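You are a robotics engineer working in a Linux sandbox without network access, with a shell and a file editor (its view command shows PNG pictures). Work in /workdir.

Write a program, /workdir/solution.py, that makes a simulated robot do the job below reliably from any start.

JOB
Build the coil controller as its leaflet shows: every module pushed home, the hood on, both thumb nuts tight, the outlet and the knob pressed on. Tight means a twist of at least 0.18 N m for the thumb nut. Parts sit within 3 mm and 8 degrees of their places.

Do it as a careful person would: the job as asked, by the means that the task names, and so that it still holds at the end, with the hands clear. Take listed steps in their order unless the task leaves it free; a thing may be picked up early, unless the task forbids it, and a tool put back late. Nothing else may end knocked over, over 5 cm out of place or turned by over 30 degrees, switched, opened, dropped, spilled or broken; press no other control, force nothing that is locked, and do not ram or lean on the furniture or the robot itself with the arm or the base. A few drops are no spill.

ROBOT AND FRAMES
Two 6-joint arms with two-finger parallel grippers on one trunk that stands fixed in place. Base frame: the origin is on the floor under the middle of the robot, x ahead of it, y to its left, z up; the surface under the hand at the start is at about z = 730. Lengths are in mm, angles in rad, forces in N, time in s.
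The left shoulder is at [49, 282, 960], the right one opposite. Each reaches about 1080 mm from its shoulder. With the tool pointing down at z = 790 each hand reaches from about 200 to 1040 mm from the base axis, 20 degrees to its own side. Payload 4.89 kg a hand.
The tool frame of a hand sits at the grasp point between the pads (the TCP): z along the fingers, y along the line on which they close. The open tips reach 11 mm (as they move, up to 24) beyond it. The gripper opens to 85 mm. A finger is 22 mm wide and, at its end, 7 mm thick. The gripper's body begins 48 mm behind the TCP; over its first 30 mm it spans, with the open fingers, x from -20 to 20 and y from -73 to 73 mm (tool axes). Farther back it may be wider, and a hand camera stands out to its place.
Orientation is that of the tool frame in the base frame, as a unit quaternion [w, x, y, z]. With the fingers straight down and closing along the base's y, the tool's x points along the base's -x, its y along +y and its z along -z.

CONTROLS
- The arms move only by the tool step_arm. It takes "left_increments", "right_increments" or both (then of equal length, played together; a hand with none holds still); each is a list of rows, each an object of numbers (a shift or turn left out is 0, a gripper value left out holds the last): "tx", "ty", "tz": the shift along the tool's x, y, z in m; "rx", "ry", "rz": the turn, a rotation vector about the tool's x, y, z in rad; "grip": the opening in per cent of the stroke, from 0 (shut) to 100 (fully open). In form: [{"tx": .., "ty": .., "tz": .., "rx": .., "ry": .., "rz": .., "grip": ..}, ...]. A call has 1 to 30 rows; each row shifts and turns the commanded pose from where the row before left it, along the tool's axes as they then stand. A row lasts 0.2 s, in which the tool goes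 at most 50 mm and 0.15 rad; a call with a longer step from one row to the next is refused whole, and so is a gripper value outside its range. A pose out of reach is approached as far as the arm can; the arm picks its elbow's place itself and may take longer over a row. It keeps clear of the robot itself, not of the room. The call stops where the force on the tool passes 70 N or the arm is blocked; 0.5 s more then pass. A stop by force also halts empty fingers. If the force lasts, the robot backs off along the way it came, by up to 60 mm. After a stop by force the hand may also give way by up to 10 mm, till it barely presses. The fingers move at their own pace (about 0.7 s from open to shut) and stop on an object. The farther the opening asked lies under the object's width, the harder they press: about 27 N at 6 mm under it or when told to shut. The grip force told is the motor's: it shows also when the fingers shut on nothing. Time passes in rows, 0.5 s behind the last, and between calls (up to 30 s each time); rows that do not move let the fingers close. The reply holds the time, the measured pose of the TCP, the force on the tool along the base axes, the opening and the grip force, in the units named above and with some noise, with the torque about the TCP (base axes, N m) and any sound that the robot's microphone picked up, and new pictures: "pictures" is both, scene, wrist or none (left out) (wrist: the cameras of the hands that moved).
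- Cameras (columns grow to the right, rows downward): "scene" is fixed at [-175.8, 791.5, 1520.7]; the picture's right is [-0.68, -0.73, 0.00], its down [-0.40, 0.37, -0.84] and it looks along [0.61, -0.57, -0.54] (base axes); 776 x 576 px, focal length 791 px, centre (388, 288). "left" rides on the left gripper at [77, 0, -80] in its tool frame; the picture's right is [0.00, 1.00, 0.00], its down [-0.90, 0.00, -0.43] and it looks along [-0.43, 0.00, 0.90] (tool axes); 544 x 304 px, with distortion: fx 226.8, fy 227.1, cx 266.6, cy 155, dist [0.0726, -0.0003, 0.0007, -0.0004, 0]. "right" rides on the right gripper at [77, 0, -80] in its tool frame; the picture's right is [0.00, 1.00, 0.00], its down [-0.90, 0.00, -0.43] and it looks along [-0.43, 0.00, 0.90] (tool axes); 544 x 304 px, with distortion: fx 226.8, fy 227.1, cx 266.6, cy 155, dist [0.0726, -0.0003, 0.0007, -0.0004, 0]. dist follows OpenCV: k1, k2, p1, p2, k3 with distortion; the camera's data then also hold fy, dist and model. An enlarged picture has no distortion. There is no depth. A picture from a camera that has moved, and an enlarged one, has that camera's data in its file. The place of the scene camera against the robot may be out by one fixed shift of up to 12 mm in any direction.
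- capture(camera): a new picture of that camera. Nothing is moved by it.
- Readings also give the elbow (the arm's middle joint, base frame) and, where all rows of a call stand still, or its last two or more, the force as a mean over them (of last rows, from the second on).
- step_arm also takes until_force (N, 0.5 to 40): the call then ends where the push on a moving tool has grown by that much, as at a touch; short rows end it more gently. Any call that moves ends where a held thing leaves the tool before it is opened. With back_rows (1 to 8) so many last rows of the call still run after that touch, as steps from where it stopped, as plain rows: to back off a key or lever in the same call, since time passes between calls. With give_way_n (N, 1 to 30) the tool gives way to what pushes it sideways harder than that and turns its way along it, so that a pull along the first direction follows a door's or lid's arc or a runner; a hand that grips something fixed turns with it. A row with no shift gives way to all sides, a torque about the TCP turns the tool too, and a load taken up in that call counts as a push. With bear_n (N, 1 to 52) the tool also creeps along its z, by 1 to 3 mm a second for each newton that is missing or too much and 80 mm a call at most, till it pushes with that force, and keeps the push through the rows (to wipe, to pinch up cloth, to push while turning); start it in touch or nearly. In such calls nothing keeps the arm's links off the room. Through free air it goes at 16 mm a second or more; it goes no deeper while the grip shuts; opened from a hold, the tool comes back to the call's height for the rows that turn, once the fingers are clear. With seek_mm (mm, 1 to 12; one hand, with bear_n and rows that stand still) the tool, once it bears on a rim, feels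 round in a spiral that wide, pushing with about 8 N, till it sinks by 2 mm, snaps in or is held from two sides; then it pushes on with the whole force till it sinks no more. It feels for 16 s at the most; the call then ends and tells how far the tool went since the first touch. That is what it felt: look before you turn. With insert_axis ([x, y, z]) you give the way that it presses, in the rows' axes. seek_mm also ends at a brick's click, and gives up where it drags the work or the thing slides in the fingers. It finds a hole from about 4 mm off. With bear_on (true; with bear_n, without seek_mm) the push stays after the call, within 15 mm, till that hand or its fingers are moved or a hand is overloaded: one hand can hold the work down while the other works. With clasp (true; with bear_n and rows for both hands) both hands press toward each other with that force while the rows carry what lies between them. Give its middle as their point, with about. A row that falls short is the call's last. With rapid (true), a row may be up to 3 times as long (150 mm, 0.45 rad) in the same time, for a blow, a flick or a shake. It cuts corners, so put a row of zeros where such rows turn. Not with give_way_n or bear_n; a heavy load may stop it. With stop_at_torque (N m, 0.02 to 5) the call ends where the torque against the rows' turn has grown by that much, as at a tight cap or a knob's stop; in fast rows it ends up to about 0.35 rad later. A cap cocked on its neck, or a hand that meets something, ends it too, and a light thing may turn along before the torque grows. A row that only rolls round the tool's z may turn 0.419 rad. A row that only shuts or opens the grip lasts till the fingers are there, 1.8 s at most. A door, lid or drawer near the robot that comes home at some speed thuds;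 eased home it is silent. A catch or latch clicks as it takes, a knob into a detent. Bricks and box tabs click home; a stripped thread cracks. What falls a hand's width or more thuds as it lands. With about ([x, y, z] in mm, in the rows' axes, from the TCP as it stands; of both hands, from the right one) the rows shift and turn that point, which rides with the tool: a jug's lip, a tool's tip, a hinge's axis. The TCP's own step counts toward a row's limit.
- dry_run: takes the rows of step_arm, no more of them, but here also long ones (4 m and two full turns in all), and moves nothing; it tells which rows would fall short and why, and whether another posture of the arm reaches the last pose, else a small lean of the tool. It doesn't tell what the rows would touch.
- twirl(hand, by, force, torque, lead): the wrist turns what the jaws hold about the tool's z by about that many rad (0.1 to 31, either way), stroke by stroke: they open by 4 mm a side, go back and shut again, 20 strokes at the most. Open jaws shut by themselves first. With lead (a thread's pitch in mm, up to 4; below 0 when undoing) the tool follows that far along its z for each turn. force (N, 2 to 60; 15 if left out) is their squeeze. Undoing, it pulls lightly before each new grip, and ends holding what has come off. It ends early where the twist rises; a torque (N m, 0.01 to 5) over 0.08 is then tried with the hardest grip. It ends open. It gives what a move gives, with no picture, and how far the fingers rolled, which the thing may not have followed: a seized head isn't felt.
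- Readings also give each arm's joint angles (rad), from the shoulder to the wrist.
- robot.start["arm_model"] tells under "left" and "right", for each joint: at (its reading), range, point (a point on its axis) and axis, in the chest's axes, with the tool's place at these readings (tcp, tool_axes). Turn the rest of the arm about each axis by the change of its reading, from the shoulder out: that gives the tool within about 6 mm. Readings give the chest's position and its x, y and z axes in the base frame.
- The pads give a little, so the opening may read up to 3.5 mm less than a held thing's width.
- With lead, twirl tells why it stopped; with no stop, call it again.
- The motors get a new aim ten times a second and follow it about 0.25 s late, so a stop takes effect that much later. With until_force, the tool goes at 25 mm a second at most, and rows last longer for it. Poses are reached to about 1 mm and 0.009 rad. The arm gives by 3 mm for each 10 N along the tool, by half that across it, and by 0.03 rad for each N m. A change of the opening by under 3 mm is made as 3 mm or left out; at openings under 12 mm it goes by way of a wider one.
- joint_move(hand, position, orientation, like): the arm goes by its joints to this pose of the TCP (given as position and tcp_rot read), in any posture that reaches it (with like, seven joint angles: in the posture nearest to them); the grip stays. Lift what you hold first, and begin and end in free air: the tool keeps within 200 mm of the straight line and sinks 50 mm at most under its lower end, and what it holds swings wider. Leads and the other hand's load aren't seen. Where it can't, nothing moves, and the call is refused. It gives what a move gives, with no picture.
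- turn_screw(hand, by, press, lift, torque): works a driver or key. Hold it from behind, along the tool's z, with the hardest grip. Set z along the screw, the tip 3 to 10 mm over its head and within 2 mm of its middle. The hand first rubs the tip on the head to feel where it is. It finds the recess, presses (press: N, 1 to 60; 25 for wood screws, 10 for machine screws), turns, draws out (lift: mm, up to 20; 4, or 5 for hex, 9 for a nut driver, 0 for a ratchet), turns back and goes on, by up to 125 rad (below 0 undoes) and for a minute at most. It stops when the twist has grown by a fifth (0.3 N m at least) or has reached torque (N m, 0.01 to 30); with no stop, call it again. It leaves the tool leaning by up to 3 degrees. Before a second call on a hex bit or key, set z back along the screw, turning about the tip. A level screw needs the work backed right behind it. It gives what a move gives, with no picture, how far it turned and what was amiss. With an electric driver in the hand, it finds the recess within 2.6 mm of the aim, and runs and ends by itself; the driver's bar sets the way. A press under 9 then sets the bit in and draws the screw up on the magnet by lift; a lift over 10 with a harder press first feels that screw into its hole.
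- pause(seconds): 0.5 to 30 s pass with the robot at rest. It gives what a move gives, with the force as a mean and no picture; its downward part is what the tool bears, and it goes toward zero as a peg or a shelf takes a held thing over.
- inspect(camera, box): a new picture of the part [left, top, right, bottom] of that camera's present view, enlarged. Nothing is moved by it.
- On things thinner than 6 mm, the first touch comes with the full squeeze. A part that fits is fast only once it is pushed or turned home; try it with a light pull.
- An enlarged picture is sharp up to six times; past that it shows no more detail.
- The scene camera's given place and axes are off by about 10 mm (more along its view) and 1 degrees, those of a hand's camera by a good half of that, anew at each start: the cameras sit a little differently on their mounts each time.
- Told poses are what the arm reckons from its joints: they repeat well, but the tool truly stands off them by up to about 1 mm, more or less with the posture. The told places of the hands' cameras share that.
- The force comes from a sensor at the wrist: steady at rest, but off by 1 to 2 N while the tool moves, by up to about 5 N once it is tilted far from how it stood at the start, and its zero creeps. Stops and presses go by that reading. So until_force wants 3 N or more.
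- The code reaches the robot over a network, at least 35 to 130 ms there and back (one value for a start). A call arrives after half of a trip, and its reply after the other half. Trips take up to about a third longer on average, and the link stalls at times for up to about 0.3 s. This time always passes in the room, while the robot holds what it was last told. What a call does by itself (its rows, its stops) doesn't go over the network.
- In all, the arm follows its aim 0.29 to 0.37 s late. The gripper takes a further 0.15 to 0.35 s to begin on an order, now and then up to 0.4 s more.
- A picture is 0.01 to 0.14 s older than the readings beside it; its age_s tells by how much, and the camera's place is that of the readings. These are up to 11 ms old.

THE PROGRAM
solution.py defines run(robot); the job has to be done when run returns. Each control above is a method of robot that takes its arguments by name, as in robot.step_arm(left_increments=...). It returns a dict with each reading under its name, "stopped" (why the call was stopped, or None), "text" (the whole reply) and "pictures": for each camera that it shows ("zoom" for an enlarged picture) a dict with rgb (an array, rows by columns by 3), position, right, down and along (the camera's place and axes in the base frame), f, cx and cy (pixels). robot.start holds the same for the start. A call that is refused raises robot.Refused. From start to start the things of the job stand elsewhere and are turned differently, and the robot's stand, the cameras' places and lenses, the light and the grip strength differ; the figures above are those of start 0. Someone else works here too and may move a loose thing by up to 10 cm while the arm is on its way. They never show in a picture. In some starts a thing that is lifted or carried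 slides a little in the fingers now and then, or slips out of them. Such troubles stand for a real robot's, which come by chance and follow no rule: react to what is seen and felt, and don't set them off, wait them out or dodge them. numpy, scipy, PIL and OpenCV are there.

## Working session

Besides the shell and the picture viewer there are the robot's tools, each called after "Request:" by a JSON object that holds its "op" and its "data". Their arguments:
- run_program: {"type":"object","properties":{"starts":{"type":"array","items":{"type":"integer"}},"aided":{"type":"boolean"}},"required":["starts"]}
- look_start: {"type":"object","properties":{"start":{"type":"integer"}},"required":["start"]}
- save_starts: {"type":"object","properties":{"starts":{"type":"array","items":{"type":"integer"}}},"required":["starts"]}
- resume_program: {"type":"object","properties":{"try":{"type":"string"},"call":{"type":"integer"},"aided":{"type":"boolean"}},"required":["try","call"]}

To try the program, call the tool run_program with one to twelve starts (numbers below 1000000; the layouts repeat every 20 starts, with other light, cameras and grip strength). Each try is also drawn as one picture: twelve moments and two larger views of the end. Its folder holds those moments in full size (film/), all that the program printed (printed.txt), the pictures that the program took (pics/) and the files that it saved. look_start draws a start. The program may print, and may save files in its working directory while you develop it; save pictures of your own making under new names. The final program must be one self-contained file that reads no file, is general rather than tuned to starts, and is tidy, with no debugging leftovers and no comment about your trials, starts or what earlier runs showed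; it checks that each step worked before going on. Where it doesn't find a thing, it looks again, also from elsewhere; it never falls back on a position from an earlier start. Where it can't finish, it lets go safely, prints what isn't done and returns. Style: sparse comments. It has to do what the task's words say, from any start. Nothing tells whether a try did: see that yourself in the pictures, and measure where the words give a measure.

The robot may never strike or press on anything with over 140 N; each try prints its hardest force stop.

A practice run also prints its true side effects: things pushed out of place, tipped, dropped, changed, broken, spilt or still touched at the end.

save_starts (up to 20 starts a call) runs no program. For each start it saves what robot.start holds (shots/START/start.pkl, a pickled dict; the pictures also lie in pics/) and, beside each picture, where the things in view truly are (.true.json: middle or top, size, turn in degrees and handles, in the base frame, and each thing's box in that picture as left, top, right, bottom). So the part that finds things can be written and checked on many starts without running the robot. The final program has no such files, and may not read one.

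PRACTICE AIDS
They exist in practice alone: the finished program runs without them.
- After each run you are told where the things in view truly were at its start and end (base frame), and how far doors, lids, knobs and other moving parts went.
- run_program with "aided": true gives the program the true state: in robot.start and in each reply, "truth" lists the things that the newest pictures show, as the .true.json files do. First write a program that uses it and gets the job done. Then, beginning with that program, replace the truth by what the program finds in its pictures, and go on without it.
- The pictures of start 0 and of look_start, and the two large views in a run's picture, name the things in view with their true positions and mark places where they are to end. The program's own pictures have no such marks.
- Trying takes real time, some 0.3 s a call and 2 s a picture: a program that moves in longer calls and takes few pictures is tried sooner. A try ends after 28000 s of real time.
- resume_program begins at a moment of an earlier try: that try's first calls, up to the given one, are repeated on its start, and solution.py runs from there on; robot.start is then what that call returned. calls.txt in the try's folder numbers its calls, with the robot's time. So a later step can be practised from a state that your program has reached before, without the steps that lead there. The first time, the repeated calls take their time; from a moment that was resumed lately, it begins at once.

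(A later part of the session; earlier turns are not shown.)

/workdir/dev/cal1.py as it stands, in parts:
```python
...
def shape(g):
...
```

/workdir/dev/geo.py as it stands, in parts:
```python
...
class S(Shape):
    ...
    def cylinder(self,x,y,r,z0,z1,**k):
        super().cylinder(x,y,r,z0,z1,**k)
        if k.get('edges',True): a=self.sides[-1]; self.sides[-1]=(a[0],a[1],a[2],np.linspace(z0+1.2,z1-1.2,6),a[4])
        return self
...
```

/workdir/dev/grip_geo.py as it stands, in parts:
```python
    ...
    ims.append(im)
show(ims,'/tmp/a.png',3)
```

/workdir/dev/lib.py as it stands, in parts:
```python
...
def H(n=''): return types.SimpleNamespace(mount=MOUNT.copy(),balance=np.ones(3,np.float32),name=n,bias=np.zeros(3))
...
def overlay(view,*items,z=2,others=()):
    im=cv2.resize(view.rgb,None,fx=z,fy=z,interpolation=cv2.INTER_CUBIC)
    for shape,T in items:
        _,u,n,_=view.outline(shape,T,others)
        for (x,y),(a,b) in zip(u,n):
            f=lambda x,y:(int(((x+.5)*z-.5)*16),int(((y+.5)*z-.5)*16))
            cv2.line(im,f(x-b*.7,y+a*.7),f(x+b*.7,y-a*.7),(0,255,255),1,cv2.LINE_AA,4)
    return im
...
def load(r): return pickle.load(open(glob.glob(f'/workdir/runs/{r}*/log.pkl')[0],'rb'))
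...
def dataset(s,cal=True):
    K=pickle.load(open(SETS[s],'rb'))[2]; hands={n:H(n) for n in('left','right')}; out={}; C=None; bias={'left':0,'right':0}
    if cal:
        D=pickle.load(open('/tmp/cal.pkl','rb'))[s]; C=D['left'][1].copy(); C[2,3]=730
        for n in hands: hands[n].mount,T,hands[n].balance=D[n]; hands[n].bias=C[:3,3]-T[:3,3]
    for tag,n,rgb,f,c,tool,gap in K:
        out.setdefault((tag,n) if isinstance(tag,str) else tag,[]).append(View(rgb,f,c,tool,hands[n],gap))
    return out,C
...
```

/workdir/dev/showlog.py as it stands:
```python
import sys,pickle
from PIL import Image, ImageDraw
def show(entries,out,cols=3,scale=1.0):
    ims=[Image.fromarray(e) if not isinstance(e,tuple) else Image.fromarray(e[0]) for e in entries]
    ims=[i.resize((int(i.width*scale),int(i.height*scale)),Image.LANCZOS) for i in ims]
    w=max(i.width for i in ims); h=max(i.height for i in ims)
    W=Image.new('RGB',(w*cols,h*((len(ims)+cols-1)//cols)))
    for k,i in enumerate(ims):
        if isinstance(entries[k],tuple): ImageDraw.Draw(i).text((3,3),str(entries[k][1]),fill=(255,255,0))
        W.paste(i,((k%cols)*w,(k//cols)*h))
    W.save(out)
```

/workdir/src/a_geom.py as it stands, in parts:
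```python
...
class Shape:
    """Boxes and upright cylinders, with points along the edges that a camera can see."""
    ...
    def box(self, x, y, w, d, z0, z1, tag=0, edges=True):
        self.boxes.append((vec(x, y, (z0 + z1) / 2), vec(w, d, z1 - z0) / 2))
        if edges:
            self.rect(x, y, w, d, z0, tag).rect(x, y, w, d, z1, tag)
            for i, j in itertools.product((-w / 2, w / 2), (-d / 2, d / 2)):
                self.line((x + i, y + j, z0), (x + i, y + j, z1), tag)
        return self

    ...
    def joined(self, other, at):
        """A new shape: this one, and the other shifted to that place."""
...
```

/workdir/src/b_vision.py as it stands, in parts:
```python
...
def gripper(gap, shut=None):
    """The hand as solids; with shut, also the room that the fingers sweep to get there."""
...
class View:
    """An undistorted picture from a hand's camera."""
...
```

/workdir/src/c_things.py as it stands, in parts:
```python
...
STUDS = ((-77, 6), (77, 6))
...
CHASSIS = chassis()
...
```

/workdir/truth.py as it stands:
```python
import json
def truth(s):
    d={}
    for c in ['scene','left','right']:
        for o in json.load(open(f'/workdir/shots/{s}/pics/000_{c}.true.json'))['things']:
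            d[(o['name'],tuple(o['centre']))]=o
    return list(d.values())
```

```bash
cd /workdir; cut -c1-260 runs/010_start4/log.txt | grep -v "~ step_arm \['stopped in row [0-9]* (.* hand): FORCE'\]" | sed 's/array//g; s/  */ /g' | head -330
```

```text
[12 t24] calibrated left [658.06 79.9 729.27 -0. -0. -1.57] 0.93
[21 t43] calibrated right [657.46 80.41 729.58 -0. -0. -1.57] 0.9
[46 t76] tray 0.84 [667.61 325.18 730. -0. -0. 1.57]
[46 t76] tray 0.69 [ 672.49 -202.59 730.01 0. -0. 1.55]
[46 t76] sightings hood [([ 726., -269., 777.]), ([ 703., -241., 779.]), ([ 726., -290., 779.])]
[50 t87] examine hood [ 724.54 -267.05 737.28 0.06 0.04 -0.09] [0.76 0.68] 0.87 0.97
[50 t87] sightings relay [([728., 306., 761.])]
[54 t95] examine relay [727.97 305.41 745.19 0.01 -0.01 -1.57] [0.86 0.91] 0.98 1.0
[54 t95] sightings fuse [([676., 436., 737.])]
[59 t105] examine fuse [664.96 434.71 736.87 1.17 1.37 1.3 ] [0.79 0.75] 1.0 0.98
[59 t105] sightings control card [([791., 261., 738.])]
[65 t117] examine control card [774.99 261.42 735.7 1.2 1.23 1.23] [0.84 0.89] 0.59 1.0
[65 t117] sightings capacitor [([667., 386., 760.])]
[70 t127] examine capacitor [666.87 385.28 745.74 -0.01 0.04 0. ] [0.76 0.82] 0.62 0.99
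[70 t127] sightings probe module [([731., 210., 736.])]
[75 t140] examine probe module [718.52 214.63 738.18 1.4 0.99 0.95] [0.89 0.75] 1.0 0.98
[75 t140] sightings thumb nut [([ 589., -174., 746.]), ([ 589., -129., 748.])]
[79 t150] examine thumb nut [ 587.63 -174.36 734.17 -0.01 0.02 -0. ] [0.86 0.68] 0.84 0.99
[79 t150] sightings thumb nut [([ 589., -129., 748.])]
[83 t159] examine thumb nut [ 588.86 -128.28 733.8 0.01 0.02 0. ] [0.89 0.7 ] 0.84 0.99
[83 t159] sightings heat sink [([593., 410., 762.]), ([537., 230., 747.]), ([606., 367., 763.]), ([745., 244., 762.])]
[88 t180] examine heat sink [625.92 386.76 767.27 -2.18 -0.09 2.19] [0.7 0.51] 1.0 0.97
[93 t190] examine heat sink [554.53 230.86 742.62 1.21 -1.17 -1.19] [0.88 0.95] 1.0 0.99
[93 t190] sightings power module [([608., 375., 762.]), ([746., 398., 761.]), ([591., 252., 762.]), ([746., 252., 761.])]
[97 t207] examine power module [608.08 375.4 745.27 0.01 -0.01 -1.57] [0.92 0.95] 1.0 0.99
[97 t207] sightings knob [([ 585., -271., 748.]), ([ 565., -107., 754.]), ([ 587., -224., 748.])]
[101 t219] examine knob [ 585.29 -269.84 734.42 0.04 0.03 -0. ] [0.91 0.82] 1.0 0.98
[101 t219] sightings outlet [([ 587., -223., 745.]), ([ 545., -278., 751.]), ([ 800., -115., 752.]), ([ 561., -104., 751.])]
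[106 t231] examine outlet [ 586.78 -222.5 742.84 -0.01 0.01 0.01] [0.9 0.78] 1.0 0.99
[108 t234] grasp relay left fit 0.01 [ 0. 0. 37.72 0. 3.14 -0. ] 33.0
[111 t239] pick relay 0.36 0.91 1.0
[113 t244] took 24.1 [ 0.49 -0.23 0.36 -0. -0. 0.01]
[121 t258] anchor [-0.66 0.13 0. 0. -0. -0. ] [([-0.17, -0.19, 0.01]), ([ 0.1 , -0.02, 0.29])] [0.94 0.9 ]
[121 t258] sight relay [ 0.29 -0.07 -1.48 0. -0.02 0.01] [0.7 0.67]
[125 t262] anchor [-0.22 -0.08 0. 0. -0. 0. ] [([-0.25, -0.07, -0.16]), ([ 0.35, -0.08, -0.02])] [0.92 0.91]
[125 t262] sight relay [ 0.14 -0.09 0.2 0. -0.01 0.01] [0.77 0.61]
[129 t268] contact [-0.01 -0.13 -8.91 0. 0. -0. ]
[130 t271] bear 14 [-0.38 0.15 -6.11 0. 0. 0. ] [-5.3 -0.8 14. ]
[131 t273] ~ step_arm ['heard: snap']
[131 t273] bear 26 [-0.11 0.11 0.19 0. -0. 0. ] [-7.8 3.3 27.2]
[136 t279] anchor [ 0.58 -0.29 0. 0. -0. 0. ] [([-0.16, 0.05, -0.02]), ([ 0.52, 0.09, -0.15])] [0.92 0.88]
[136 t279] home relay [-0.4 -0.04 -0.48 -0. 0.01 0. ] [0.89 0.64]
[136 t279] FITTED relay
[138 t281] grasp heat sink left pass 3.52 [ 0. 12.9 16. 1.21 -1.21 1.21] 43.0
[142 t291] pick heat sink 0.08 0.94 1.0
[144 t296] took 34.1 [-0.35 0.12 0.22 -0. -0. 0. ]
[147 t301] ~ step_arm ['heard: thud', 'stopped in row 10 (left hand): the held thing left the tool; the commanded pose is now the measured one']
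[147 t301] TROUBLE the heat sink slipped out of the left hand
[151 t305] not there heat sink [481.05 79.44 730. ] 0.24
[153 t308] sightings heat sink [([536., 71., 746.])]
[157 t316] examine heat sink [524.81 56.39 742.39 0.59 1.87 1.87] [0.84 0.82] 1.0 1.0
[157 t316] grasp heat sink right pass 3.0 [ 0. 12.9 16. 1.21 1.21 -1.21] 43.0
[161 t328] pick heat sink 0.12 0.84 1.0
[163 t333] took 34.1 [ 0.01 -0.38 0.08 -0.01 0. 0. ]
[170 t345] sight heat sink [ 1.31 -0.05 -0.89 -0. -0.01 0. ] [0.83 0.9 ]
[173 t352] taken over 26.0 16 [ 0.07 0.65 0.16 -0.01 -0. 0. ] [-0.4 0.6 0.9]
[183 t372] anchor [-0.22 0.28 -0. -0. 0. 0. ] [([-0.01, 0.14, -0.03]), ([ 0.11, 0.06, -0.24])] [0.93 0.84]
[183 t372] sight heat sink [ 0.06 0.78 -0.51 -0.01 0. -0.01] [0.87 0.74]
[187 t376] anchor [ 0.15 -0.12 0. -0. 0. 0. ] [([-0.11, -0.04, -0.09]), ([0.51, 0.26, 0.17])] [0.91 0.73]
[187 t376] sight heat sink [ 0.21 -0.19 0.26 -0. -0.01 0. ] [0.88 0.64]
[191 t383] contact [ 0.59 0.13 -0.93 -0. -0. -0.01]
[192 t386] bear 14 [ 0.49 0.23 -0.73 -0. -0. -0. ] [-0.7 -0.6 13.6]
[193 t388] ~ step_arm ['heard: snap']
[193 t388] bear 26 [ 0.28 0.14 0.27 -0. -0. -0. ] [-4.4 1.2 24.3]
[198 t394] anchor [-0.37 -0.13 -0. -0. 0. 0. ] [([-0.15, -0.09, -0.42]), ([ 0.31, 0.17, -0.31])] [0.93 0.72]
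[198 t394] home heat sink [-0.03 0.46 -0.03 0. -0. 0. ] [0.86 0.79]
[198 t394] FITTED heat sink
[200 t396] grasp power module left fit 0.02 [ 0. 0. 38.5 0. 3.14 -0. ] 37.0
[204 t404] pick power module 0.46 0.92 1.0
[206 t409] took 27.9 [ 0.31 0.19 0.1 -0. 0. 0. ]
[213 t421] anchor [ 0.28 0.3 0. -0. 0. 0. ] [([-0.11, -0.01, -0.07]), ([ 0.24, -0.11, 0.17])] [0.91 0.84]
[213 t421] sight power module [-0.7 -0.14 -1.01 0. 0.02 -0. ] [0.78 0.64]
[217 t425] anchor [ 0.03 0.01 0. -0. 0. 0. ] [([-0.04, 0.52, 0.19]), ([ 0.04, -0.09, 0.15])] [0.81 0.76]
[217 t425] sight power module [-0.74 0.3 0.24 -0. -0.01 -0. ] [0.77 0.58]
[220 t430] contact [ 0.06 0.04 -7.52 -0. -0. -0. ]
[221 t433] bear 14 [-0.2 0.13 -3.82 -0. -0. -0. ] [-3.4 0.5 12.8]
[222 t435] ~ step_arm ['heard: snap']
[222 t435] bear 26 [-0.46 0.02 0.28 -0. 0. -0. ] [-8.2 -0.4 26.2]
[227 t441] anchor [ 0.05 0.13 0. -0. 0. 0. ] [([-0.31, 0.54, 0.2 ]), ([ 0.04, -0.2 , 0.37])] [0.81 0.78]
[227 t441] home power module [ 0.71 -0.03 -0.51 -0. -0.01 -0. ] [0.86 0.63]
[227 t441] FITTED power module
[229 t443] grasp fuse left move 11.46 [ 6.02 20.69 6.5 1.57 -0. -0. ] 40.0
[233 t454] pick fuse 0.93 0.86 1.0
[235 t459] took 31.2 [ 0.29 0.89 -0.1 0. 0. 0. ]
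[249 t487] examine fuse [674.5 511.97 736.75 1.17 1.38 1.3 ] [0.79 0.76] 1.0 0.98
[249 t487] grasp fuse left pass 7.47 [ 0.03 20.2 -1. 1.21 1.21 -1.21] 24.0
[253 t505] pick fuse 0.22 0.77 1.0
[255 t510] took 14.8 [ 0.06 0.54 1.16 0. -0. 0.01]
[262 t521] sight fuse [ 3.83 -0.18 -2.13 0. -0.02 0.02] [0.49 0.81]
[262 t521] TROUBLE the fuse leaves no room for the other hand
[277 t553] examine fuse [459.76 22.46 737.47 1.61 0.17 -0.13] [0.83 0.84] 1.0 0.98
[277 t553] grasp fuse right pass 7.33 [-3.8 19.84 -1. 1.07 1.29 -1.07] 24.0
[281 t577] pick fuse 0.87 0.7 1.0
[283 t582] took 14.8 [ 0.03 0.25 0.44 -0. -0. -0. ]
[286 t591] ~ step_arm ['heard: thud', 'stopped in row 25 (right hand): the held thing left the tool; the commanded pose is now the measured one']
[286 t591] TROUBLE the fuse slipped out of the right hand
[290 t599] not there fuse [459.54 9.11 730. ] 0.18
[292 t601] sightings fuse [([433., -63., 737.]), ([623., 24., 762.]), ([594., 79., 746.])]
[297 t609] examine fuse [427.26 -52.87 736.83 1.52 0.44 0.43] [0.69 0.69] 1.0 1.0
[297 t609] grasp fuse right pass 7.28 [-0.23 20.2 -1. 1.2 1.21 -1.2 ] 24.0
[301 t632] pick fuse 0.55 0.67 1.0
[303 t637] took 14.8 [ 0.37 0.44 -0.06 -0. -0. -0. ]
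[310 t654] sight fuse [ 0.75 0.07 -1.53 0. 0.01 0.02] [0.54 0.8 ]
[313 t661] taken over 14.8 10 [ 0.61 0.02 -0.39 -0. 0. -0. ] [-0.7 1.1 0.6]
[322 t680] anchor [-0.32 -0.17 0. -0. -0. -0.01] [([-0.61, -0.34, -0.65]), ([ 0.82, 0.56, -0.4 ])] [0.78 0.77]
[322 t680] sight fuse [-1.65 -1.31 -0.96 -0.04 0.07 -0. ] [0.55 0.62]
[327 t684] anchor [ 0.04 -0.21 0. -0. -0. 0.01] [([-0.24, 0.08, -0.01]), ([ 0.68, 0.5 , -0.46])] [0.73 0.75]
[327 t684] sight fuse [ 3.66 0.24 0.9 0.02 -0.13 0. ] [0.66 0.36]
[330 t694] ~ step_arm ['stopped in row 21 (left hand): the held thing left the tool; the commanded pose is now the measured one']
[330 t694] TROUBLE the fuse slipped out of the left hand
[337 t707] examine fuse [625.81 19.86 759.68 -0. -2.23 -2.21] [0.8 0.76] 1.0 1.0
[337 t707] grasp fuse right pass 9.47 [ 6. 19.29 -1. 1.43 1.05 -1.43] 24.0
[340 t743] pick fuse 0.6 0.73 1.0
[342 t748] took 14.8 [-0.64 -0.37 0.43 -0. 0. 0. ]
[349 t761] sight fuse [ 0.93 -0.04 -0.74 0. 0. 0.02] [0.59 0.81]
[352 t768] taken over 14.8 10 [-0.19 -0.34 0.29 -0. -0. 0. ] [-0.3 0.5 0.9]
[361 t786] anchor [ 0. 0.15 -0. -0. -0. -0. ] [([-0.51, 0.04, -0.08]), ([ 0.69, 0.42, -0.43])] [0.78 0.74]
[361 t786] sight fuse [ 2.02 0.66 -0.06 0.02 -0.05 0. ] [0.67 0.49]
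[368 t804] anchor [ 0.27 0.08 -0. -0. 0. -0. ] [([-0.01, -0.1 , 0. ]), ([ 0.52, 0.9 , -0.58])] [0.71 0.74]
[368 t804] sight fuse [-0.48 0.26 -0.65 0.02 0.02 0. ] [0.6 0.61]
[372 t807] anchor [ 0.13 0.53 0. -0. -0. -0.01] [([-0.06, -0.02, -0.07]), ([ 0.19, 1.32, -0.02])] [0.7 0.76]
[372 t807] sight fuse [ 0.32 -0.17 -0.54 -0.02 0.01 -0. ] [0.58 0.6 ]
[376 t814] contact [ 0.18 0.36 -7.76 -0. -0.01 -0.01]
[377 t816] ~ step_arm ['heard: snap']
[377 t816] bear 14 [ 0.34 0.07 -0.86 -0. -0.01 -0.01] [-3. 1.2 13.4]
[382 t822] anchor [-0.13 -0.37 0. -0. 0. 0. ] [([-0.04, -0.24, -0.16]), ([0.18, 0.2 , 0.19])] [0.74 0.74]
[382 t822] home fuse [-0.71 0.35 -0.91 -0.01 0. -0. ] [0.73 0.69]
[382 t822] FITTED fuse
[384 t824] grasp probe module left move 11.76 [-8. 20.3 8.5 1.57 0. 0. ] 44.0
[388 t838] pick probe module 0.98 0.77 1.0
[390 t843] took 35.2 [ 0.08 -0.69 -0.48 0.01 -0.01 -0. ]
[405 t874] examine probe module [494.42 195.08 737.18 1.37 0.96 0.96] [0.89 0.8 ] 1.0 0.99
[405 t874] grasp probe module left pass 5.32 [ 0. 19.93 1. 1.21 1.21 -1.21] 29.0
[409 t880] pick probe module 0.24 0.87 1.0
[411 t886] took 20.0 [ 0.32 0.69 0.28 -0. 0. 0. ]
[418 t898] sight probe module [ 0.35 0.8 -1.34 0.04 0.01 0.02] [0.74 0.81]
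[421 t904] taken over 15.2 10 [-0.4 0.55 0.2 0. 0. -0.01] [ 1.4 -0.4 2.9]
[431 t927] anchor [ 0.28 -0.08 0. -0. 0. 0. ] [([-0.21, 0.05, -0.15]), ([ 0.9 , -0.23, -0.23])] [0.71 0.71]
[431 t927] sight probe module [ 1.73 -1.73 -1.4 -0.08 -0.05 -0.03] [0.61 0.74]
[436 t932] anchor [-0.11 0.12 -0. -0. 0. 0. ] [([-0.15, -0.18, 0.21]), ([ 0.52, -0.29, -0.31])] [0.67 0.72]
[436 t932] sight probe module [ 0.35 -0.09 0.61 0. -0.01 0. ] [0.57 0.71]
[440 t938] contact [ 0.12 -0.1 -8.98 -0. -0. -0. ]
[441 t941] ~ step_arm ['heard: snap']
[441 t941] bear 14 [-0.12 0.44 -0.7 -0.01 -0. -0. ] [-4.4 -0.9 6.3]
[446 t946] anchor [ 0.15 0.25 0. -0. 0. -0.01] [([-0.35, -0.18, -0.04]), ([ 0.7 , -0.26, -0.01])] [0.69 0.72]
[446 t946] home probe module [ 0.43 -0.47 0.24 0.03 -0.05 -0.01] [0.79 0.75]
[446 t946] FITTED probe module
[448 t948] grasp control card left pass 5.62 [ 0. 17.26 16.5 1.21 1.21 -1.21] 55.0
[452 t958] pick control card 0.09 0.85 0.61
[454 t963] took 46.0 [ 0.2 0.17 0.08 -0.01 0. -0. ]
[461 t974] sight control card [ 0.26 -0.23 -0.26 -0.01 -0.01 0. ] [0.8 0.83]
[464 t980] taken over 12.0 16 [ 0.5 0.35 -0.06 0. 0. 0. ] [ 1.8 -2.5 2.2]
[474 t1000] anchor [ 0.07 -0.4 0. -0. -0. 0.01] [([-0.05, -0.02, -0.18]), ([0.26, 0.21, 0.15])] [0.74 0.59]
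[474 t1000] sight control card [-0.41 0.38 -0.07 0.01 0.01 -0. ] [0.73 0.79]
[478 t1004] anchor [-0.14 0.39 0. -0. 0. -0. ] [([-0.16, -0.17, 0.18]), ([ 0.76, -0.46, -0.14])] [0.65 0.64]
[478 t1004] sight control card [ 0.02 0.06 0.1 0. -0.01 -0. ] [0.71 0.74]
[479 t1007] contact [-0.06 0.31 -7.02 0. -0. -0. ]
[480 t1009] ~ step_arm ['heard: snap']
[480 t1009] bear 14 [-0.16 0.28 0.08 0. -0. -0. ] [-2.6 -1.4 11.4]
[485 t1014] anchor [-0.03 -0.21 -0. -0. 0. 0.01] [([-0.25, -0.15, 0.02]), ([ 1.02, -0.64, -0.21])] [0.73 0.65]
[485 t1014] home control card [-0.23 0.05 0.13 0.01 -0. -0. ] [0.61 0.78]
[485 t1014] FITTED control card
[487 t1017] grasp capacitor left fit 0.04 [ 0. 0. 37.93 0. 3.14 -0. ] 29.0
[491 t1026] pick capacitor 1.37 0.86 0.65
[493 t1031] took 20.0 [ 0.41 -0.61 0.1 0.01 0. 0.01]
[500 t1043] anchor [-0.54 -0.12 0. -0. 0. -0. ] [([-0.05, -0.07, -0.71]), ([ 0.55, 0.31, -0.42])] [0.7 0.74]
[500 t1043] sight capacitor [ 0.62 -0.77 -1.95 -0.03 -0. 0.1 ] [0.7 0.66]
[505 t1049] anchor [ 0.16 0.13 0. -0. 0. -0. ] [([-0.16, 0.69, -0.14]), ([ 0.79, 0.44, -0.33])] [0.72 0.71]
[505 t1049] sight capacitor [-0.18 -0.16 -0.14 0. -0.01 0. ] [0.62 0.57]
[509 t1056] contact [ 0.33 -0.81 -9.58 -0. -0. -0. ]
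[510 t1058] bear 14 [ 0.05 -0.12 -9.4 -0.01 -0.01 0. ] [-1.3 -0.1 12.4]
[511 t1061] bear 26 [-0.12 0.32 -7.52 -0. -0.01 0.01] [-4.1 1.1 25.7]
[516 t1066] anchor [ 0.15 -0.2 0. -0. 0. -0. ] [([-0.06, 0.4 , -0.47]), ([ 0.67, 0.37, -0.49])] [0.72 0.73]
[516 t1066] sight capacitor [-0.18 0.63 0.1 0.03 0.02 -0.12] [0.68 0.61]
[521 t1071] anchor [-0.04 0.24 0. -0. 0. -0. ] [([-0.01, 0.69, 0.06]), ([ 0.56, 0.35, -0.37])] [0.67 0.71]
[521 t1071] sight capacitor [ 0.23 -0.08 -0.27 -0. -0.02 0.1 ] [0.6 0.63]
[525 t1075] anchor [ 0.19 -0.32 0. -0. 0. 0. ] [([-0.11, 0.8 , -0.13]), ([ 0.84, 0.48, -0.45])] [0.72 0.7 ]
[525 t1075] sight capacitor [-0.21 -0.07 -0.09 -0. -0. 0.03] [0.62 0.51]
[529 t1082] contact [ 0.37 -0.02 -9.85 0.01 -0. -0. ]
[530 t1092] ~ step_arm ['the left tool went since the first touch: [-3.7, -0.1, -2.0]', 'stopped in row 10 (left hand): it sank and bears again, or is held from two sides; the commanded pose is now the measured one']
[530 t1092] bear 14 [-0.01 -3.16 -7.44 -0.01 -0.02 0.06] [-0.5 -0.7 2.9]
[531 t1094] ~ step_arm ['heard: snap']
[531 t1094] bear 26 [-0.6 -2.88 -0.35 -0.01 -0.02 0.06] [-6.5 1.7 25.7]
[536 t1099] anchor [ 0.34 -1.38 0. -0. 0. 0.02] [([-0.13, 0.29, -0.5 ]), ([ 0.75, 0.34, -0.47])] [0.65 0.7 ]
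[536 t1099] home capacitor [ 0.05 0.08 0.37 0. 0. -0. ] [0.79 0.7 ]
[536 t1099] FITTED capacitor
[538 t1102] grasp hood right fit 0.37 [ 0. 4. 86.8 0. 3.14 -0. ] 44.0
[541 t1108] pick hood 0.42 0.71 0.8
[543 t1113] took 36.0 [-0.09 0.38 -0.32 0. 0.01 0. ]
[550 t1123] anchor [ 0.65 0.54 -0. -0. -0. -0. ] [([0., 0., 0.]), ([ 0.3 , -0.34, -0.41])] [0. 0.6]
[550 t1123] sight hood [ 0.04 0.03 -0.91 0. -0.01 -0. ] [0.76 0.63]
[554 t1128] anchor [-0.22 -0.13 0. -0. 0. 0.01] [([0., 0., 0.]), ([-0.05, 0.05, 0.13])] [0. 0.54]
[554 t1128] sight hood [ 0.07 0.08 0.36 -0.01 0. -0. ] [0.57 0.63]
[559 t1143] contact [ 0.01 -0.16 -0.84 -0. -0. -0. ]
[560 t1145] bear 14 [ 0.3 0.05 -0.74 -0. -0. -0. ] [-3.2 -2.3 10.7]
[561 t1148] bear 26 [ 0.3 0.05 -0.54 -0.01 -0. -0. ] [-5.8 -3.9 23. ]
[566 t1154] anchor [0. 0. 0. 0. 0. 0.] [([0., 0., 0.]), ([0., 0., 0.])] [0. 0.]
[570 t1164] chassis again [828.58 92.16 730.02 -0. 0. -1.6 ] 0.13
[572 t1168] chassis again [627.14 108.37 730.02 -0. 0. -1.54] 0.2
[574 t1172] chassis again [695.35 56.89 730.02 0. 0. 1.61] 0.21
[574 t1172] TROUBLE the chassis is not to be seen
[580 t1182] examine hood [656.6 80.08 738.06 -0.01 0.01 -1.55] [0.76 0.78] 0.87 1.0
[580 t1182] FITTED hood
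[582 t1186] grasp thumb nut right fit 1.51 [ 0. 0. 31.61 0. 3.14 -0. ] 35.0
[586 t1197] pick thumb nut 0.25 0.71 0.84
[588 t1202] took 26.0 [-0.25 0.59 0.38 0. -0. 0. ]
[595 t1215] anchor [0.52 0.92 0. 0. 0. 0.01] [([-0.46, 0.81, -0.26]), ([-0.09, 0.01, 0.38])] [0.79 0.61]
[595 t1215] sight thumb nut [ 0.88 -0.92 0.05 -0.05 0.02 -0. ] [0.65 0.44]
[600 t1220] anchor [0.45 0.02 0. 0. 0. 0. ] [([-0.14, 0.86, 0.07]), ([-0.09, 0.07, 0.26])] [0.56 0.52]
[600 t1220] sight thumb nut [ 0.4 -0.21 0.2 -0.01 -0.01 -0. ] [0.6 0.46]
[604 t1227] contact [-0.33 -0.31 -6.76 -0. -0. 0. ]
[605 t1292] ~ twirl ['fingers rolled: 19.373', 'strokes: 7']
[605 t1292] twirl [ 0.43 -0.08 -1.57 -0.01 0. -2.62] 38.7 None
[606 t1354] ~ twirl ['fingers rolled: 15.708', 'strokes: 6']
[606 t1354] twirl [-0.02 -0.09 2.14 -0.02 -0.02 -2.63] 36.8 None
[607 t1380] ~ twirl ['fingers rolled: 2.513', 'strokes: 3', 'stopped: the twist at the wrist rose to the torque asked for']
[607 t1380] twirl [ 0.1 -0.25 2.75 0.02 0.04 2.48] 36.0 the twist at the wrist rose to the torque asked for
[612 t1384] anchor [-0.66 -0.37 0. 0. 0. -0. ] [([-0.25, 0.1 , -0.78]), ([ 0.63, -0.4 , 0.03])] [0.59 0.66]
[612 t1384] home thumb nut [ 0.4 0.63 0.14 0.01 -0.02 -0. ] [0.71 0.65]
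[612 t1384] FITTED thumb nut
[614 t1387] grasp thumb nut right fit 2.2 [ 0. 0. 31.61 1.57 -2.72 -0. ] 35.0
[618 t1396] pick thumb nut 0.32 0.75 0.84
[620 t1400] took 24.8 [ 0.1 0.23 0.41 -0. 0. 0. ]
[627 t1412] anchor [-1.35 -1.04 0. -0. 0. -0.01] [([-0.02, 0.03, 0.15]), ([-0.07, -1.02, 0.8 ])] [0.79 0.82]
[627 t1412] sight thumb nut [-0.38 -0.22 0.15 -0.02 -0.02 -0. ] [0.62 0.49]
[631 t1416] anchor [ 0.28 -0.04 0. 0. 0. -0. ] [([-0.04, 0.07, -0.02]), ([ 0.1 , -0.58, 0.54])] [0.7 0.73]
[631 t1416] sight thumb nut [0.07 0.68 0.3 0.03 0.01 0. ] [0.66 0.52]
[635 t1423] contact [ 0.07 0.7 -6.34 -0. 0. -0. ]
[636 t1488] ~ twirl ['fingers rolled: 19.548', 'strokes: 7']
[636 t1488] twirl [-0.13 -0.44 -2.95 0.02 -0.01 -2.45] 36.0 None
[637 t1550] ~ twirl ['fingers rolled: 15.708', 'strokes: 6']
[637 t1550] twirl [ 0.21 0.85 0.36 0.03 0. -2.45] 36.0 None
[638 t1576] ~ twirl ['fingers rolled: 2.531', 'strokes: 3', 'stopped: the twist at the wrist rose to the torque asked for']
[638 t1576] twirl [ 0.3 1.15 0.87 -0.03 -0.02 2.86] 36.0 the twist at the wrist rose to the torque asked for
[643 t1580] anchor [ 0.81 0.51 0. -0. -0. -0. ] [([-0.36, 0.06, 0.14]), ([0.14, 0.31, 0.28])] [0.82 0.68]
[643 t1580] home thumb nut [ 0.28 -0.53 0.04 0.01 -0.01 0. ] [0.68 0.6 ]
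[643 t1580] FITTED thumb nut
[645 t1583] grasp outlet right fit 0.74 [ 0. 0. 26.66 0. 3.14 -0. ] 34.0
[649 t1591] pick outlet 0.3 0.79 0.86
[651 t1596] took 24.8 [-0.31 -0.2 0.33 0. 0. 0.01]
[658 t1609] anchor [-0.75 -0.25 0. 0. 0. 0. ] [([-0.03, -0.22, 0.37]), ([ 0. , -0.4 , 1.08])] [0.71 0.58]
[658 t1609] sight outlet [ 0.29 -0.1 -0.15 -0.01 -0. 0. ] [0.72 0.66]
[662 t1613] anchor [ 0.56 -0.63 0. 0. 0. -0.02] [([-0.02, 0.33, 0.25]), ([-0.67, -0.11, 0.76])] [0.44 0.53]
[662 t1613] sight outlet [ 0.5 -0.06 -0.44 0. 0.01 -0. ] [0.68 0.49]
[666 t1620] contact [ 0.65 -0.03 -7.02 -0. -0. -0. ]
[667 t1623] bear 14 [ 0.51 -0.01 -2.02 -0. 0. -0. ] [-3.9 -5.6 13.5]
[668 t1626] ~ step_arm ['heard: snap']
[668 t1626] bear 26 [ 1.02 0.29 -0.93 -0. 0. -0. ] [-6.7 -8.3 25.6]
[673 t1630] anchor [ 0.22 -0.08 0. 0. 0. -0.01] [([-0.13, 0.62, 0.51]), ([-0.26, 0.19, 0.46])] [0.32 0.53]
[673 t1630] home outlet [ 0.47 -0.62 1.33 -0. -0. 0. ] [0.84 0.76]
[673 t1630] FITTED outlet
[675 t1633] grasp knob right fit 0.76 [ 0. 0. 33.3 0. 3.14 -0. ] 39.0
[679 t1645] pick knob 0.33 0.88 1.0
[681 t1650] took 30.0 [-0.39 -0.68 -0.24 0. -0. -0.01]
[684 t1656] ~ step_arm ['stopped in row 16 (right hand): the held thing left the tool; the commanded pose is now the measured one']
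[684 t1656] TROUBLE the knob slipped out of the right hand
[690 t1666] examine knob [ 595.25 -118.74 738.78 0.01 -0. -0. ] [0.88 0.86] 1.0 1.0
[690 t1666] grasp knob right fit 0.01 [ 0. 0. 27.3 0. 3.14 -0. ] 39.0
[693 t1674] pick knob 0.82 0.69 1.0
[695 t1678] took 29.6 [ 0.27 0.07 0.48 -0.01 0. 0. ]
[702 t1691] anchor [-0.7 0.43 0. 0. 0. 0.03] [([-0.04, 0.13, 0.25]), ([ 0.55, -0.37, 0.73])] [0.62 0.65]
[702 t1691] sight knob [-0.96 0.17 0.9 -0. -0. -0. ] [0.79 0.79]
[706 t1696] anchor [ 0.31 -0.02 -0. 0. 0. -0. ] [([ 0.06, 0.31, -0.54]), ([0.67, 0.1 , 0.45])] [0.74 0.69]
[706 t1696] sight knob [ 0.57 0. -0.66 -0.01 0.01 -0. ] [0.74 0.87]
[708 t1700] contact [ 0.28 0.04 -5.64 0. -0. 0. ]
[709 t1703] bear 14 [ 0.29 0.05 -5.24 0. -0. -0. ] [-2.8 -2.4 13.6]
[710 t1706] ~ step_arm ['heard: snap']
[710 t1706] bear 26 [ 0.19 0.06 -4.04 0.01 -0. 0. ] [-6. -4.5 26.5]
[715 t1711] anchor [ 0.19 1.15 0. 0. -0. -0.01] [([-0.22, 0.08, -0.27]), ([ 0.12, -0.08, 0.24])] [0.67 0.64]
[715 t1711] home knob [ 0.46 0.19 0.99 0.01 -0.01 -0. ] [0.76 0.82]
[715 t1711] FITTED knob
[719 t1720] real 1581.57 cpu 215.46
```

View /workdir/runs/010_start4/film.png

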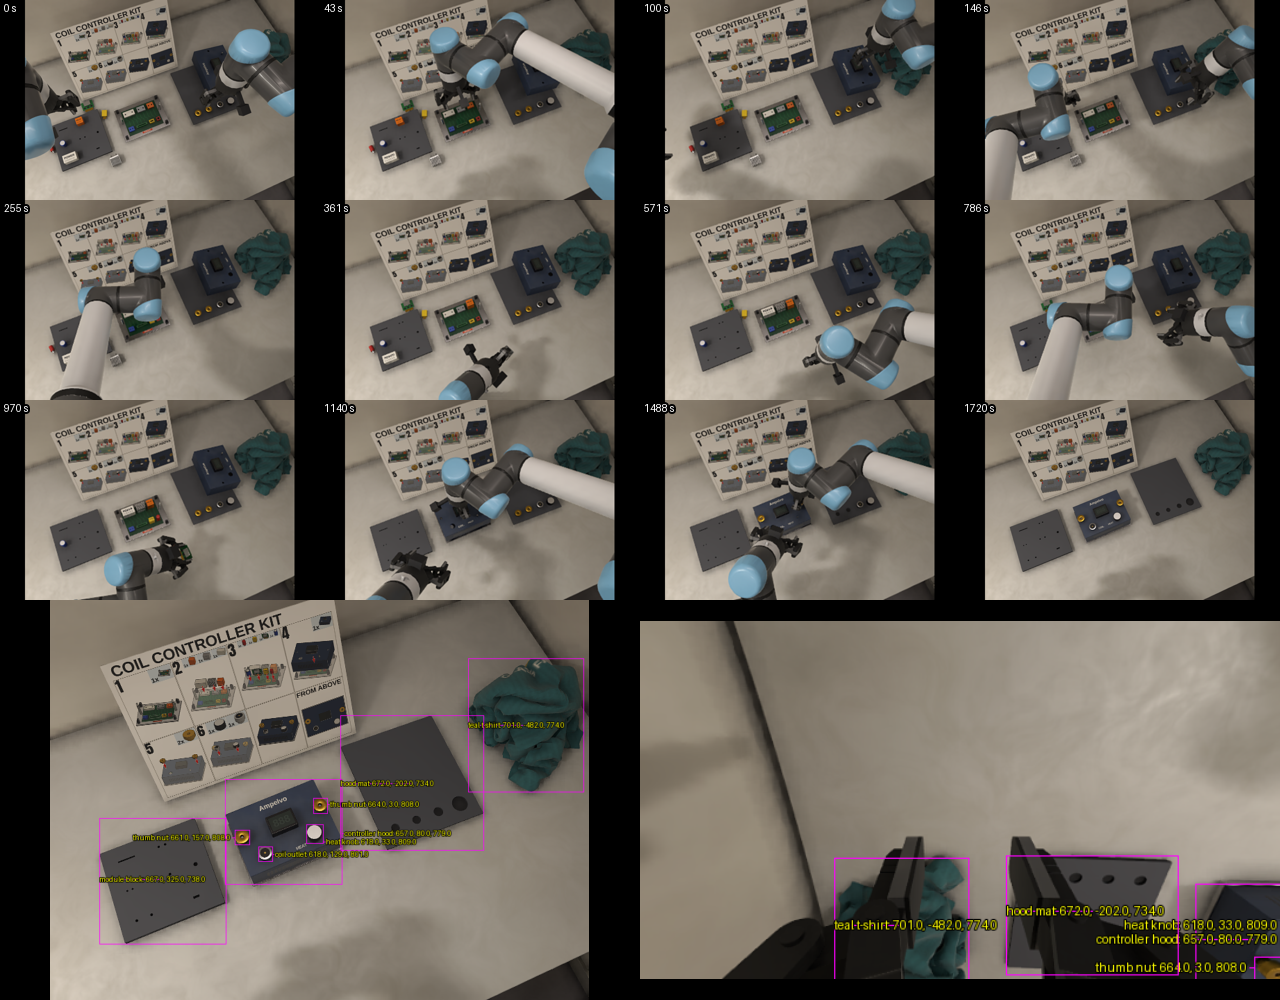

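```bash
cd /workdir && cat > dev/l.sh <<'E'
#!/bin/bash
cut -c1-260 /workdir/runs/$1*/log.txt | grep -v "~ step_arm \['stopped in row [0-9]* (.* hand): FORCE'\]" | sed 's/array//g; s/  */ /g'
E
chmod +x dev/l.sh; dev/l.sh 010_start18 | grep -A22 "grasp hood" | head -30; dev/l.sh 010_start18 | grep -E "contact|bear|home|real"; ls runs/010_start18 | grep -E "hood|anchor" | head
```

```text
[345 t642] grasp hood right fit 0.09 [ 0. 4. 86.8 3.14 -0. 0. ] 44.0
[348 t649] pick hood 0.57 0.77 0.9
[350 t653] took 35.9 [ 0.16 -0.32 0.32 -0. -0. 0.01]
[357 t664] anchor [ 0.41 0.46 -0. -0. -0. -0.01] [([0., 0., 0.]), ([ 0.03, -0.04, -0.05])] [0. 0.46]
[357 t664] sight hood [-0.07 -0.6 -0.68 0. 0. -0. ] [0.54 0.52]
[361 t668] anchor [ 0.74 0.35 0. -0. 0. 0.01] [([0., 0., 0.]), ([-0.06, 0.07, 0.09])] [0. 0.37]
[365 t678] chassis again [608.91 29.55 729.99 0. 0. -1.57] 0.64
[371 t691] anchor [ 0.46 -0.1 0. -0. -0. -0.01] [([0., 0., 0.]), ([-0. , -0.01, -0. ])] [0. 0.46]
[371 t691] sight hood [ 0.43 -0.07 -0.56 0.01 0. -0. ] [0.57 0.55]
[375 t695] anchor [-0.09 -0.13 0. -0. -0. 0. ] [([0., 0., 0.]), ([-0.11, 0.11, 0.1 ])] [0. 0.4]
[379 t706] chassis again [608.8 29.4 729.99 0. 0. -1.57] 0.66
[385 t719] anchor [ 0.8 0.05 -0. -0. 0. -0.01] [([0., 0., 0.]), ([ 0.01, -0.02, -0.02])] [0. 0.46]
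[385 t719] sight hood [-0.1 -0.01 -0.06 -0.01 0. 0. ] [0.44 0.57]
[389 t723] anchor [-1.05 -0.35 0. -0. -0. -0. ] [([0., 0., 0.]), ([-0.07, 0.07, 0.09])] [0. 0.37]
[393 t734] chassis again [608.61 29.26 729.99 0. 0. -1.57] 0.66
[393 t734] TROUBLE the hood could not be lined up
[403 t756] examine hood [ 685.01 -302.38 736.62 0.06 -0.09 3.06] [0.84 0.76] 0.87 0.97
[403 t756] grasp hood right fit 0.09 [ 0. 4. 86.8 3.14 -0. 0. ] 44.0
[405 t759] pick hood 0.46 0.79 0.87
[407 t764] took 35.9 [-0.45 -0.65 -0.3 0. -0.01 0. ]
[415 t778] anchor [ 0.25 0.54 0. -0. -0. -0.01] [([0., 0., 0.]), ([-0.01, 0. , 0. ])] [0. 0.47]
[415 t778] sight hood [ 0.52 -0.44 -1.15 0.01 0.01 -0. ] [0.59 0.51]
[419 t782] anchor [-0.08 -0.54 0. -0. 0. 0. ] [([0., 0., 0.]), ([-0.1 , 0.11, 0.12])] [0. 0.39]
[423 t793] chassis again [608.66 29.18 729.99 0. 0. -1.57] 0.65
[429 t805] anchor [ 0.06 0.27 0. -0. -0. -0.01] [([0., 0., 0.]), ([-0.02, 0.02, 0.01])] [0. 0.46]
[429 t805] sight hood [ 0.64 -0.43 0.72 -0.01 0. 0. ] [0.44 0.56]
[433 t809] anchor [-0.04 -0.39 0. -0. 0. 0. ] [([0., 0., 0.]), ([-0.04, 0.01, 0.05])] [0. 0.37]
[437 t820] chassis again [608.92 29.4 729.99 0. 0. -1.57] 0.66
[443 t833] anchor [ 0.72 -0.09 0. -0. 0. -0.01] [([0., 0., 0.]), ([-0.05, 0.04, 0.06])] [0. 0.45]
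[443 t833] sight hood [ 0.44 0.25 0.02 0. 0. -0. ] [0.42 0.59]
[122 t249] contact [-0.03 0.4 -8.85 0. 0. 0. ]
[123 t251] bear 14 [ 0.16 0.51 -6.24 0. 0. 0. ] [-3.1 0.8 12.9]
[124 t254] bear 26 [ 0.11 0.34 0.36 0. 0. -0. ] [-7.8 3.8 26.5]
[129 t259] home relay [-0.01 0.09 -0.59 -0. 0.01 -0.01] [0.88 0.66]
[150 t301] contact [-0.49 0.29 -1.33 -0. -0. 0. ]
[151 t304] bear 14 [-0.59 0.6 -0.94 -0. 0. 0. ] [-4.1 1. 15.1]
[152 t306] bear 26 [-0.21 0.12 0.97 -0. -0. 0. ] [-6.9 2.7 24.8]
[157 t311] home heat sink [-0.17 -0.07 -0.04 0. -0. -0.02] [0.8 0.81]
[180 t347] contact [-0.09 0.14 -7.32 0. -0. 0. ]
[181 t350] bear 14 [-0.07 0.22 -4.42 0. -0. -0. ] [-3.2 0.2 12.7]
[182 t353] bear 26 [-0.54 0.28 0.09 -0. -0. 0. ] [-6.9 3.2 26. ]
[187 t358] home power module [ 0.94 -0.08 -0.44 0. -0.01 -0. ] [0.85 0.68]
[215 t408] contact [ 0.06 -0.33 -8.65 -0. -0. 0. ]
[216 t410] bear 14 [-0.21 -0.35 -0.15 0. 0. 0. ] [-3.3 1.6 13.9]
[221 t415] home fuse [-0.33 0.2 -0.84 -0.03 -0.01 -0. ] [0.61 0.76]
[271 t518] contact [ 0.26 0.67 -9.99 0.01 0. -0. ]
[272 t520] bear 14 [-0.35 0.55 -0.39 0. 0. -0. ] [-3.8 -2.3 14.6]
[277 t525] home probe module [ 0.34 -0.4 -0.31 0.01 -0.02 -0. ] [0.71 0.74]
[300 t568] contact [-0.15 -0.29 -6.31 -0. -0. 0. ]
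[301 t571] bear 14 [-0.17 0.01 -0.31 0. 0. 0. ] [-3.4 0.1 14.5]
[306 t576] home control card [ 0.17 0.74 -0.21 0.02 0. -0.01] [0.6 0.77]
[337 t632] contact [-0.16 -0.04 -7.9 -0. 0.01 0. ]
[338 t635] bear 14 [ 0.1 -0.15 -0.5 -0. 0.01 0. ] [-1.5 -0.7 6.3]
[343 t639] home capacitor [-0.29 0.03 0.63 0. -0.01 -0. ] [0.52 0.76]
[878 t1720] real 1553.6 cpu 188.52
k0050_examine_hood.jpg
k0348_pick_hood.jpg
k0357_sight_hood.jpg
k0361_lost_anchor.jpg
k0371_sight_hood.jpg
k0375_lost_anchor.jpg
k0385_sight_hood.jpg
k0389_lost_anchor.jpg
k0403_examine_hood.jpg
k0405_pick_hood.jpg
```

```bash
cd /workdir && cat > dev/k.py <<'E'
import sys,glob,cv2,numpy as np
ims=[]
for a in sys.argv[1:]:
    r,k=a.split(':')
    for c in k.split(','):
        for f in sorted(glob.glob(f'/workdir/runs/{r}/k{int(c):04d}*')):
            im=cv2.imread(f); W=np.zeros((304,1088,3),np.uint8); W[:,:im.shape[1]]=im[:,:1088]
            cv2.putText(W,f.split('runs/')[1],(3,12),0,.42,(0,0,255)); ims.append(W)
cv2.imwrite('/tmp/a.png',np.vstack(ims))
E
python3 dev/k.py 010_start18:357,361 010_start4:505,525
```

```text
(no output)
```

View /tmp/a.png

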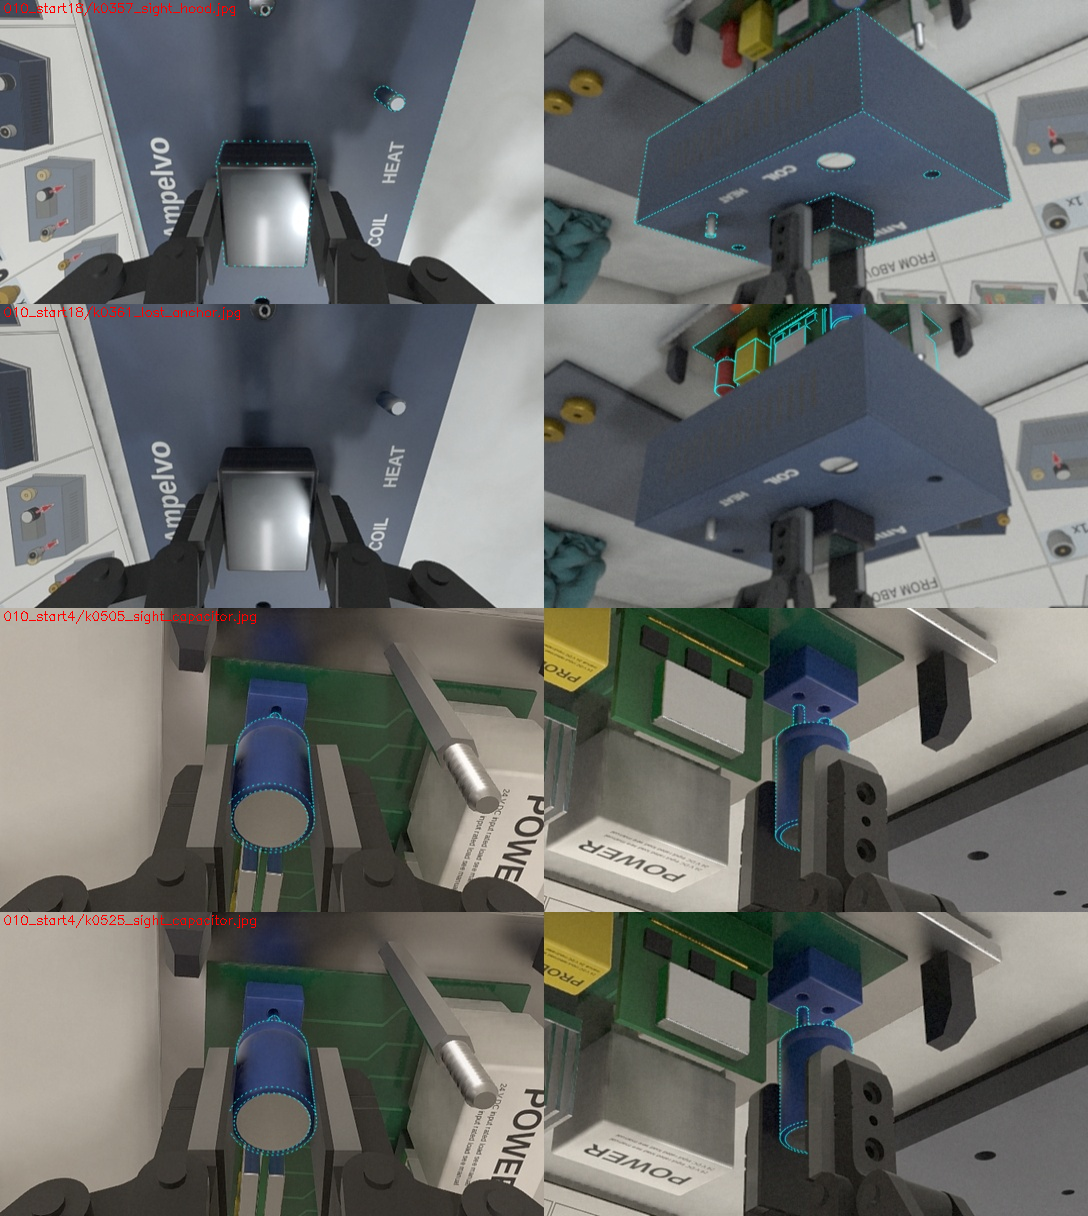

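```bash
cd /workdir && cat dev/geo.py; cat >> dev/lib.py <<'E'
note=lambda *a:None
keep=lambda *a:None
def kept(run):
    out=[]
    for n,tag,T,vs in pickle.load(open(f'/workdir/runs/{run}/log.pkl','rb'))[2]:
        V=[]
        for name,png,f,c,placed,mount,bal,gap,hT in vs:
            h=H(name); h.mount,h.balance=mount,bal; h.T,h.gap=hT,gap
            V.append(View(cv2.imdecode(png,1),f,c,placed,h,gap))
        if len(V)==2 and V[0].hand.name!=V[1].hand.name:
            for a,b in((0,1),(1,0)): V[a].blockers=[(gripper(round(V[b].hand.gap)),V[b].hand.T)]
        out.append((n,tag,T,V))
    return out
E
cat > /tmp/v.py <<'E'
import sys; sys.path.insert(0,'/workdir/dev')
from lib import *
D,C=dataset(3)
s=Shape(2).box(0,0,186,136,0,8)
for x,y in itertools.product((-81,81),(-56,56)): s.box(x,y,12,12,8,36)
for x,y in STUDS: s.cylinder(x,y,4.8,8,66).cylinder(x,y,3,66,81)
s=s.joined(CHASSIS,(0,0,0))
V=D['cal','left']
for v in V: v.rgb=(255*(v.rgb/255.)**.6).astype(np.uint8)
show([overlay(V[k],(s,C),z=2) for k in (1,2)],'/tmp/a.png',1)
E
python3 /tmp/v.py
```

```text
import sys; sys.path.insert(0,'/workdir/dev')
from lib import *
from functools import lru_cache
class S(Shape):
    def line(self,a,b,tag=0):
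        a,b=vec(*a),vec(*b); t=np.linspace(.12,.88,10); return self.add(a+t[:,None]*(b-a),unit(b-a),tag)
    def ring(self,x,y,r,z,tag=0):
        a=np.linspace(0,2*np.pi,24,endpoint=False); c,s=np.cos(a),np.sin(a); return self.add(np.c_[x+r*c,y+r*s,z+0*a],np.c_[-s,c,0*a],tag)
    def cylinder(self,x,y,r,z0,z1,**k):
        super().cylinder(x,y,r,z0,z1,**k)
        if k.get('edges',True): a=self.sides[-1]; self.sides[-1]=(a[0],a[1],a[2],np.linspace(z0+1.2,z1-1.2,6),a[4])
        return self
def allpts(sh,eye):
    h=sh.hides; sh.hides=lambda p,e:np.zeros(len(p),bool); P,Tn,_=sh.edges(eye); del sh.hides; return P,Tn
def fitgeo(sets,G,mk,reaches=(2.5,2,1.5,1,.7,.5,.4),psig=(3,3,3,.05,.05,.05)):
    names=list(G); n=len(sets)
    shp=lru_cache(64)(lambda t: mk(**dict(zip(names,t))))
    def build(x):
        s=shp(tuple(x[6*n:])); return [(v,T0@untwist(x[6*k:6*k+6]),s) for k,(vs,T0) in enumerate(sets) for v in vs]
    x=np.r_[np.zeros(6*n),[G[k][0] for k in names]]; x0=x.copy(); sig=np.r_[list(psig)*n,[G[k][1] for k in names]]
    for reach in reaches:
        obs=[]
        for v,T,sh in build(x):
            eye=apply(inv(T),v.eye); P,Tn=allpts(sh,eye); vis=~sh.hides(P,eye)&v.shows(apply(T,P))
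            u=v.project(apply(T,P)); t=unit(v.project(apply(T,P+.1*Tn))-u)[vis]; nn=np.c_[-t[:,1],t[:,0]]
            if not vis.any(): obs.append(None); continue
            r=max(2,reach*v.scale(T[:3,3])); d,w=v.edge_near(u[vis],nn,r)
            obs.append((vis,nn,(u[vis]*nn).sum(1)+d,w,np.full(len(w),max(.7,r/3))))
        def res(x):
            out=[]
            for o,(v,T,sh) in zip(obs,build(x)):
                if o is None: continue
                P,_=allpts(sh,apply(inv(T),v.eye))
                if len(P)!=len(o[0]): return None
                out.append((v.project(apply(T,P[o[0]]))*o[1]).sum(1)-o[2])
            return np.concatenate(out)
        r0=res(x); w0=np.concatenate([o[3] for o in obs if o]); wd=np.concatenate([o[4] for o in obs if o]); J=np.zeros((len(r0),len(x)))
        for k in range(len(x)):
            if sig[k]:
                for e in (sig[k]*1e-4,-sig[k]*1e-4):
                    y=x.copy(); y[k]+=e; r=res(y)
                    if r is not None: J[:,k]=(r-r0)/e; break
        dx=np.zeros(len(x)); Pw=1/np.maximum(sig,1e-9)**2
        for it in range(8):
            r=r0+J@dx; w=w0/(1+(r/wd)**2)**2/wd**2
            dx=-np.linalg.solve(J.T@(J*w[:,None])+np.diag(Pw),J.T@(w*r0)+Pw*(x-x0))
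        x+=dx
    print({k:round(float(v),2) for k,v in zip(names,x[6*n:])},[twist(T0@untwist(x[6*k:6*k+6])).round(3).tolist() for k,(_,T0) in enumerate(sets)])
    return [overlay(v,(s,T)) for v,T,s in build(x)]
M=pickle.load(open('/tmp/mounts.pkl','rb'))
def views(run,hand,tag):
    h=H(); h.mount=M[run,hand][0]
    return [mkview(e,h) for e in load(run) if e['hand']==hand and e['tag']==tag]
```

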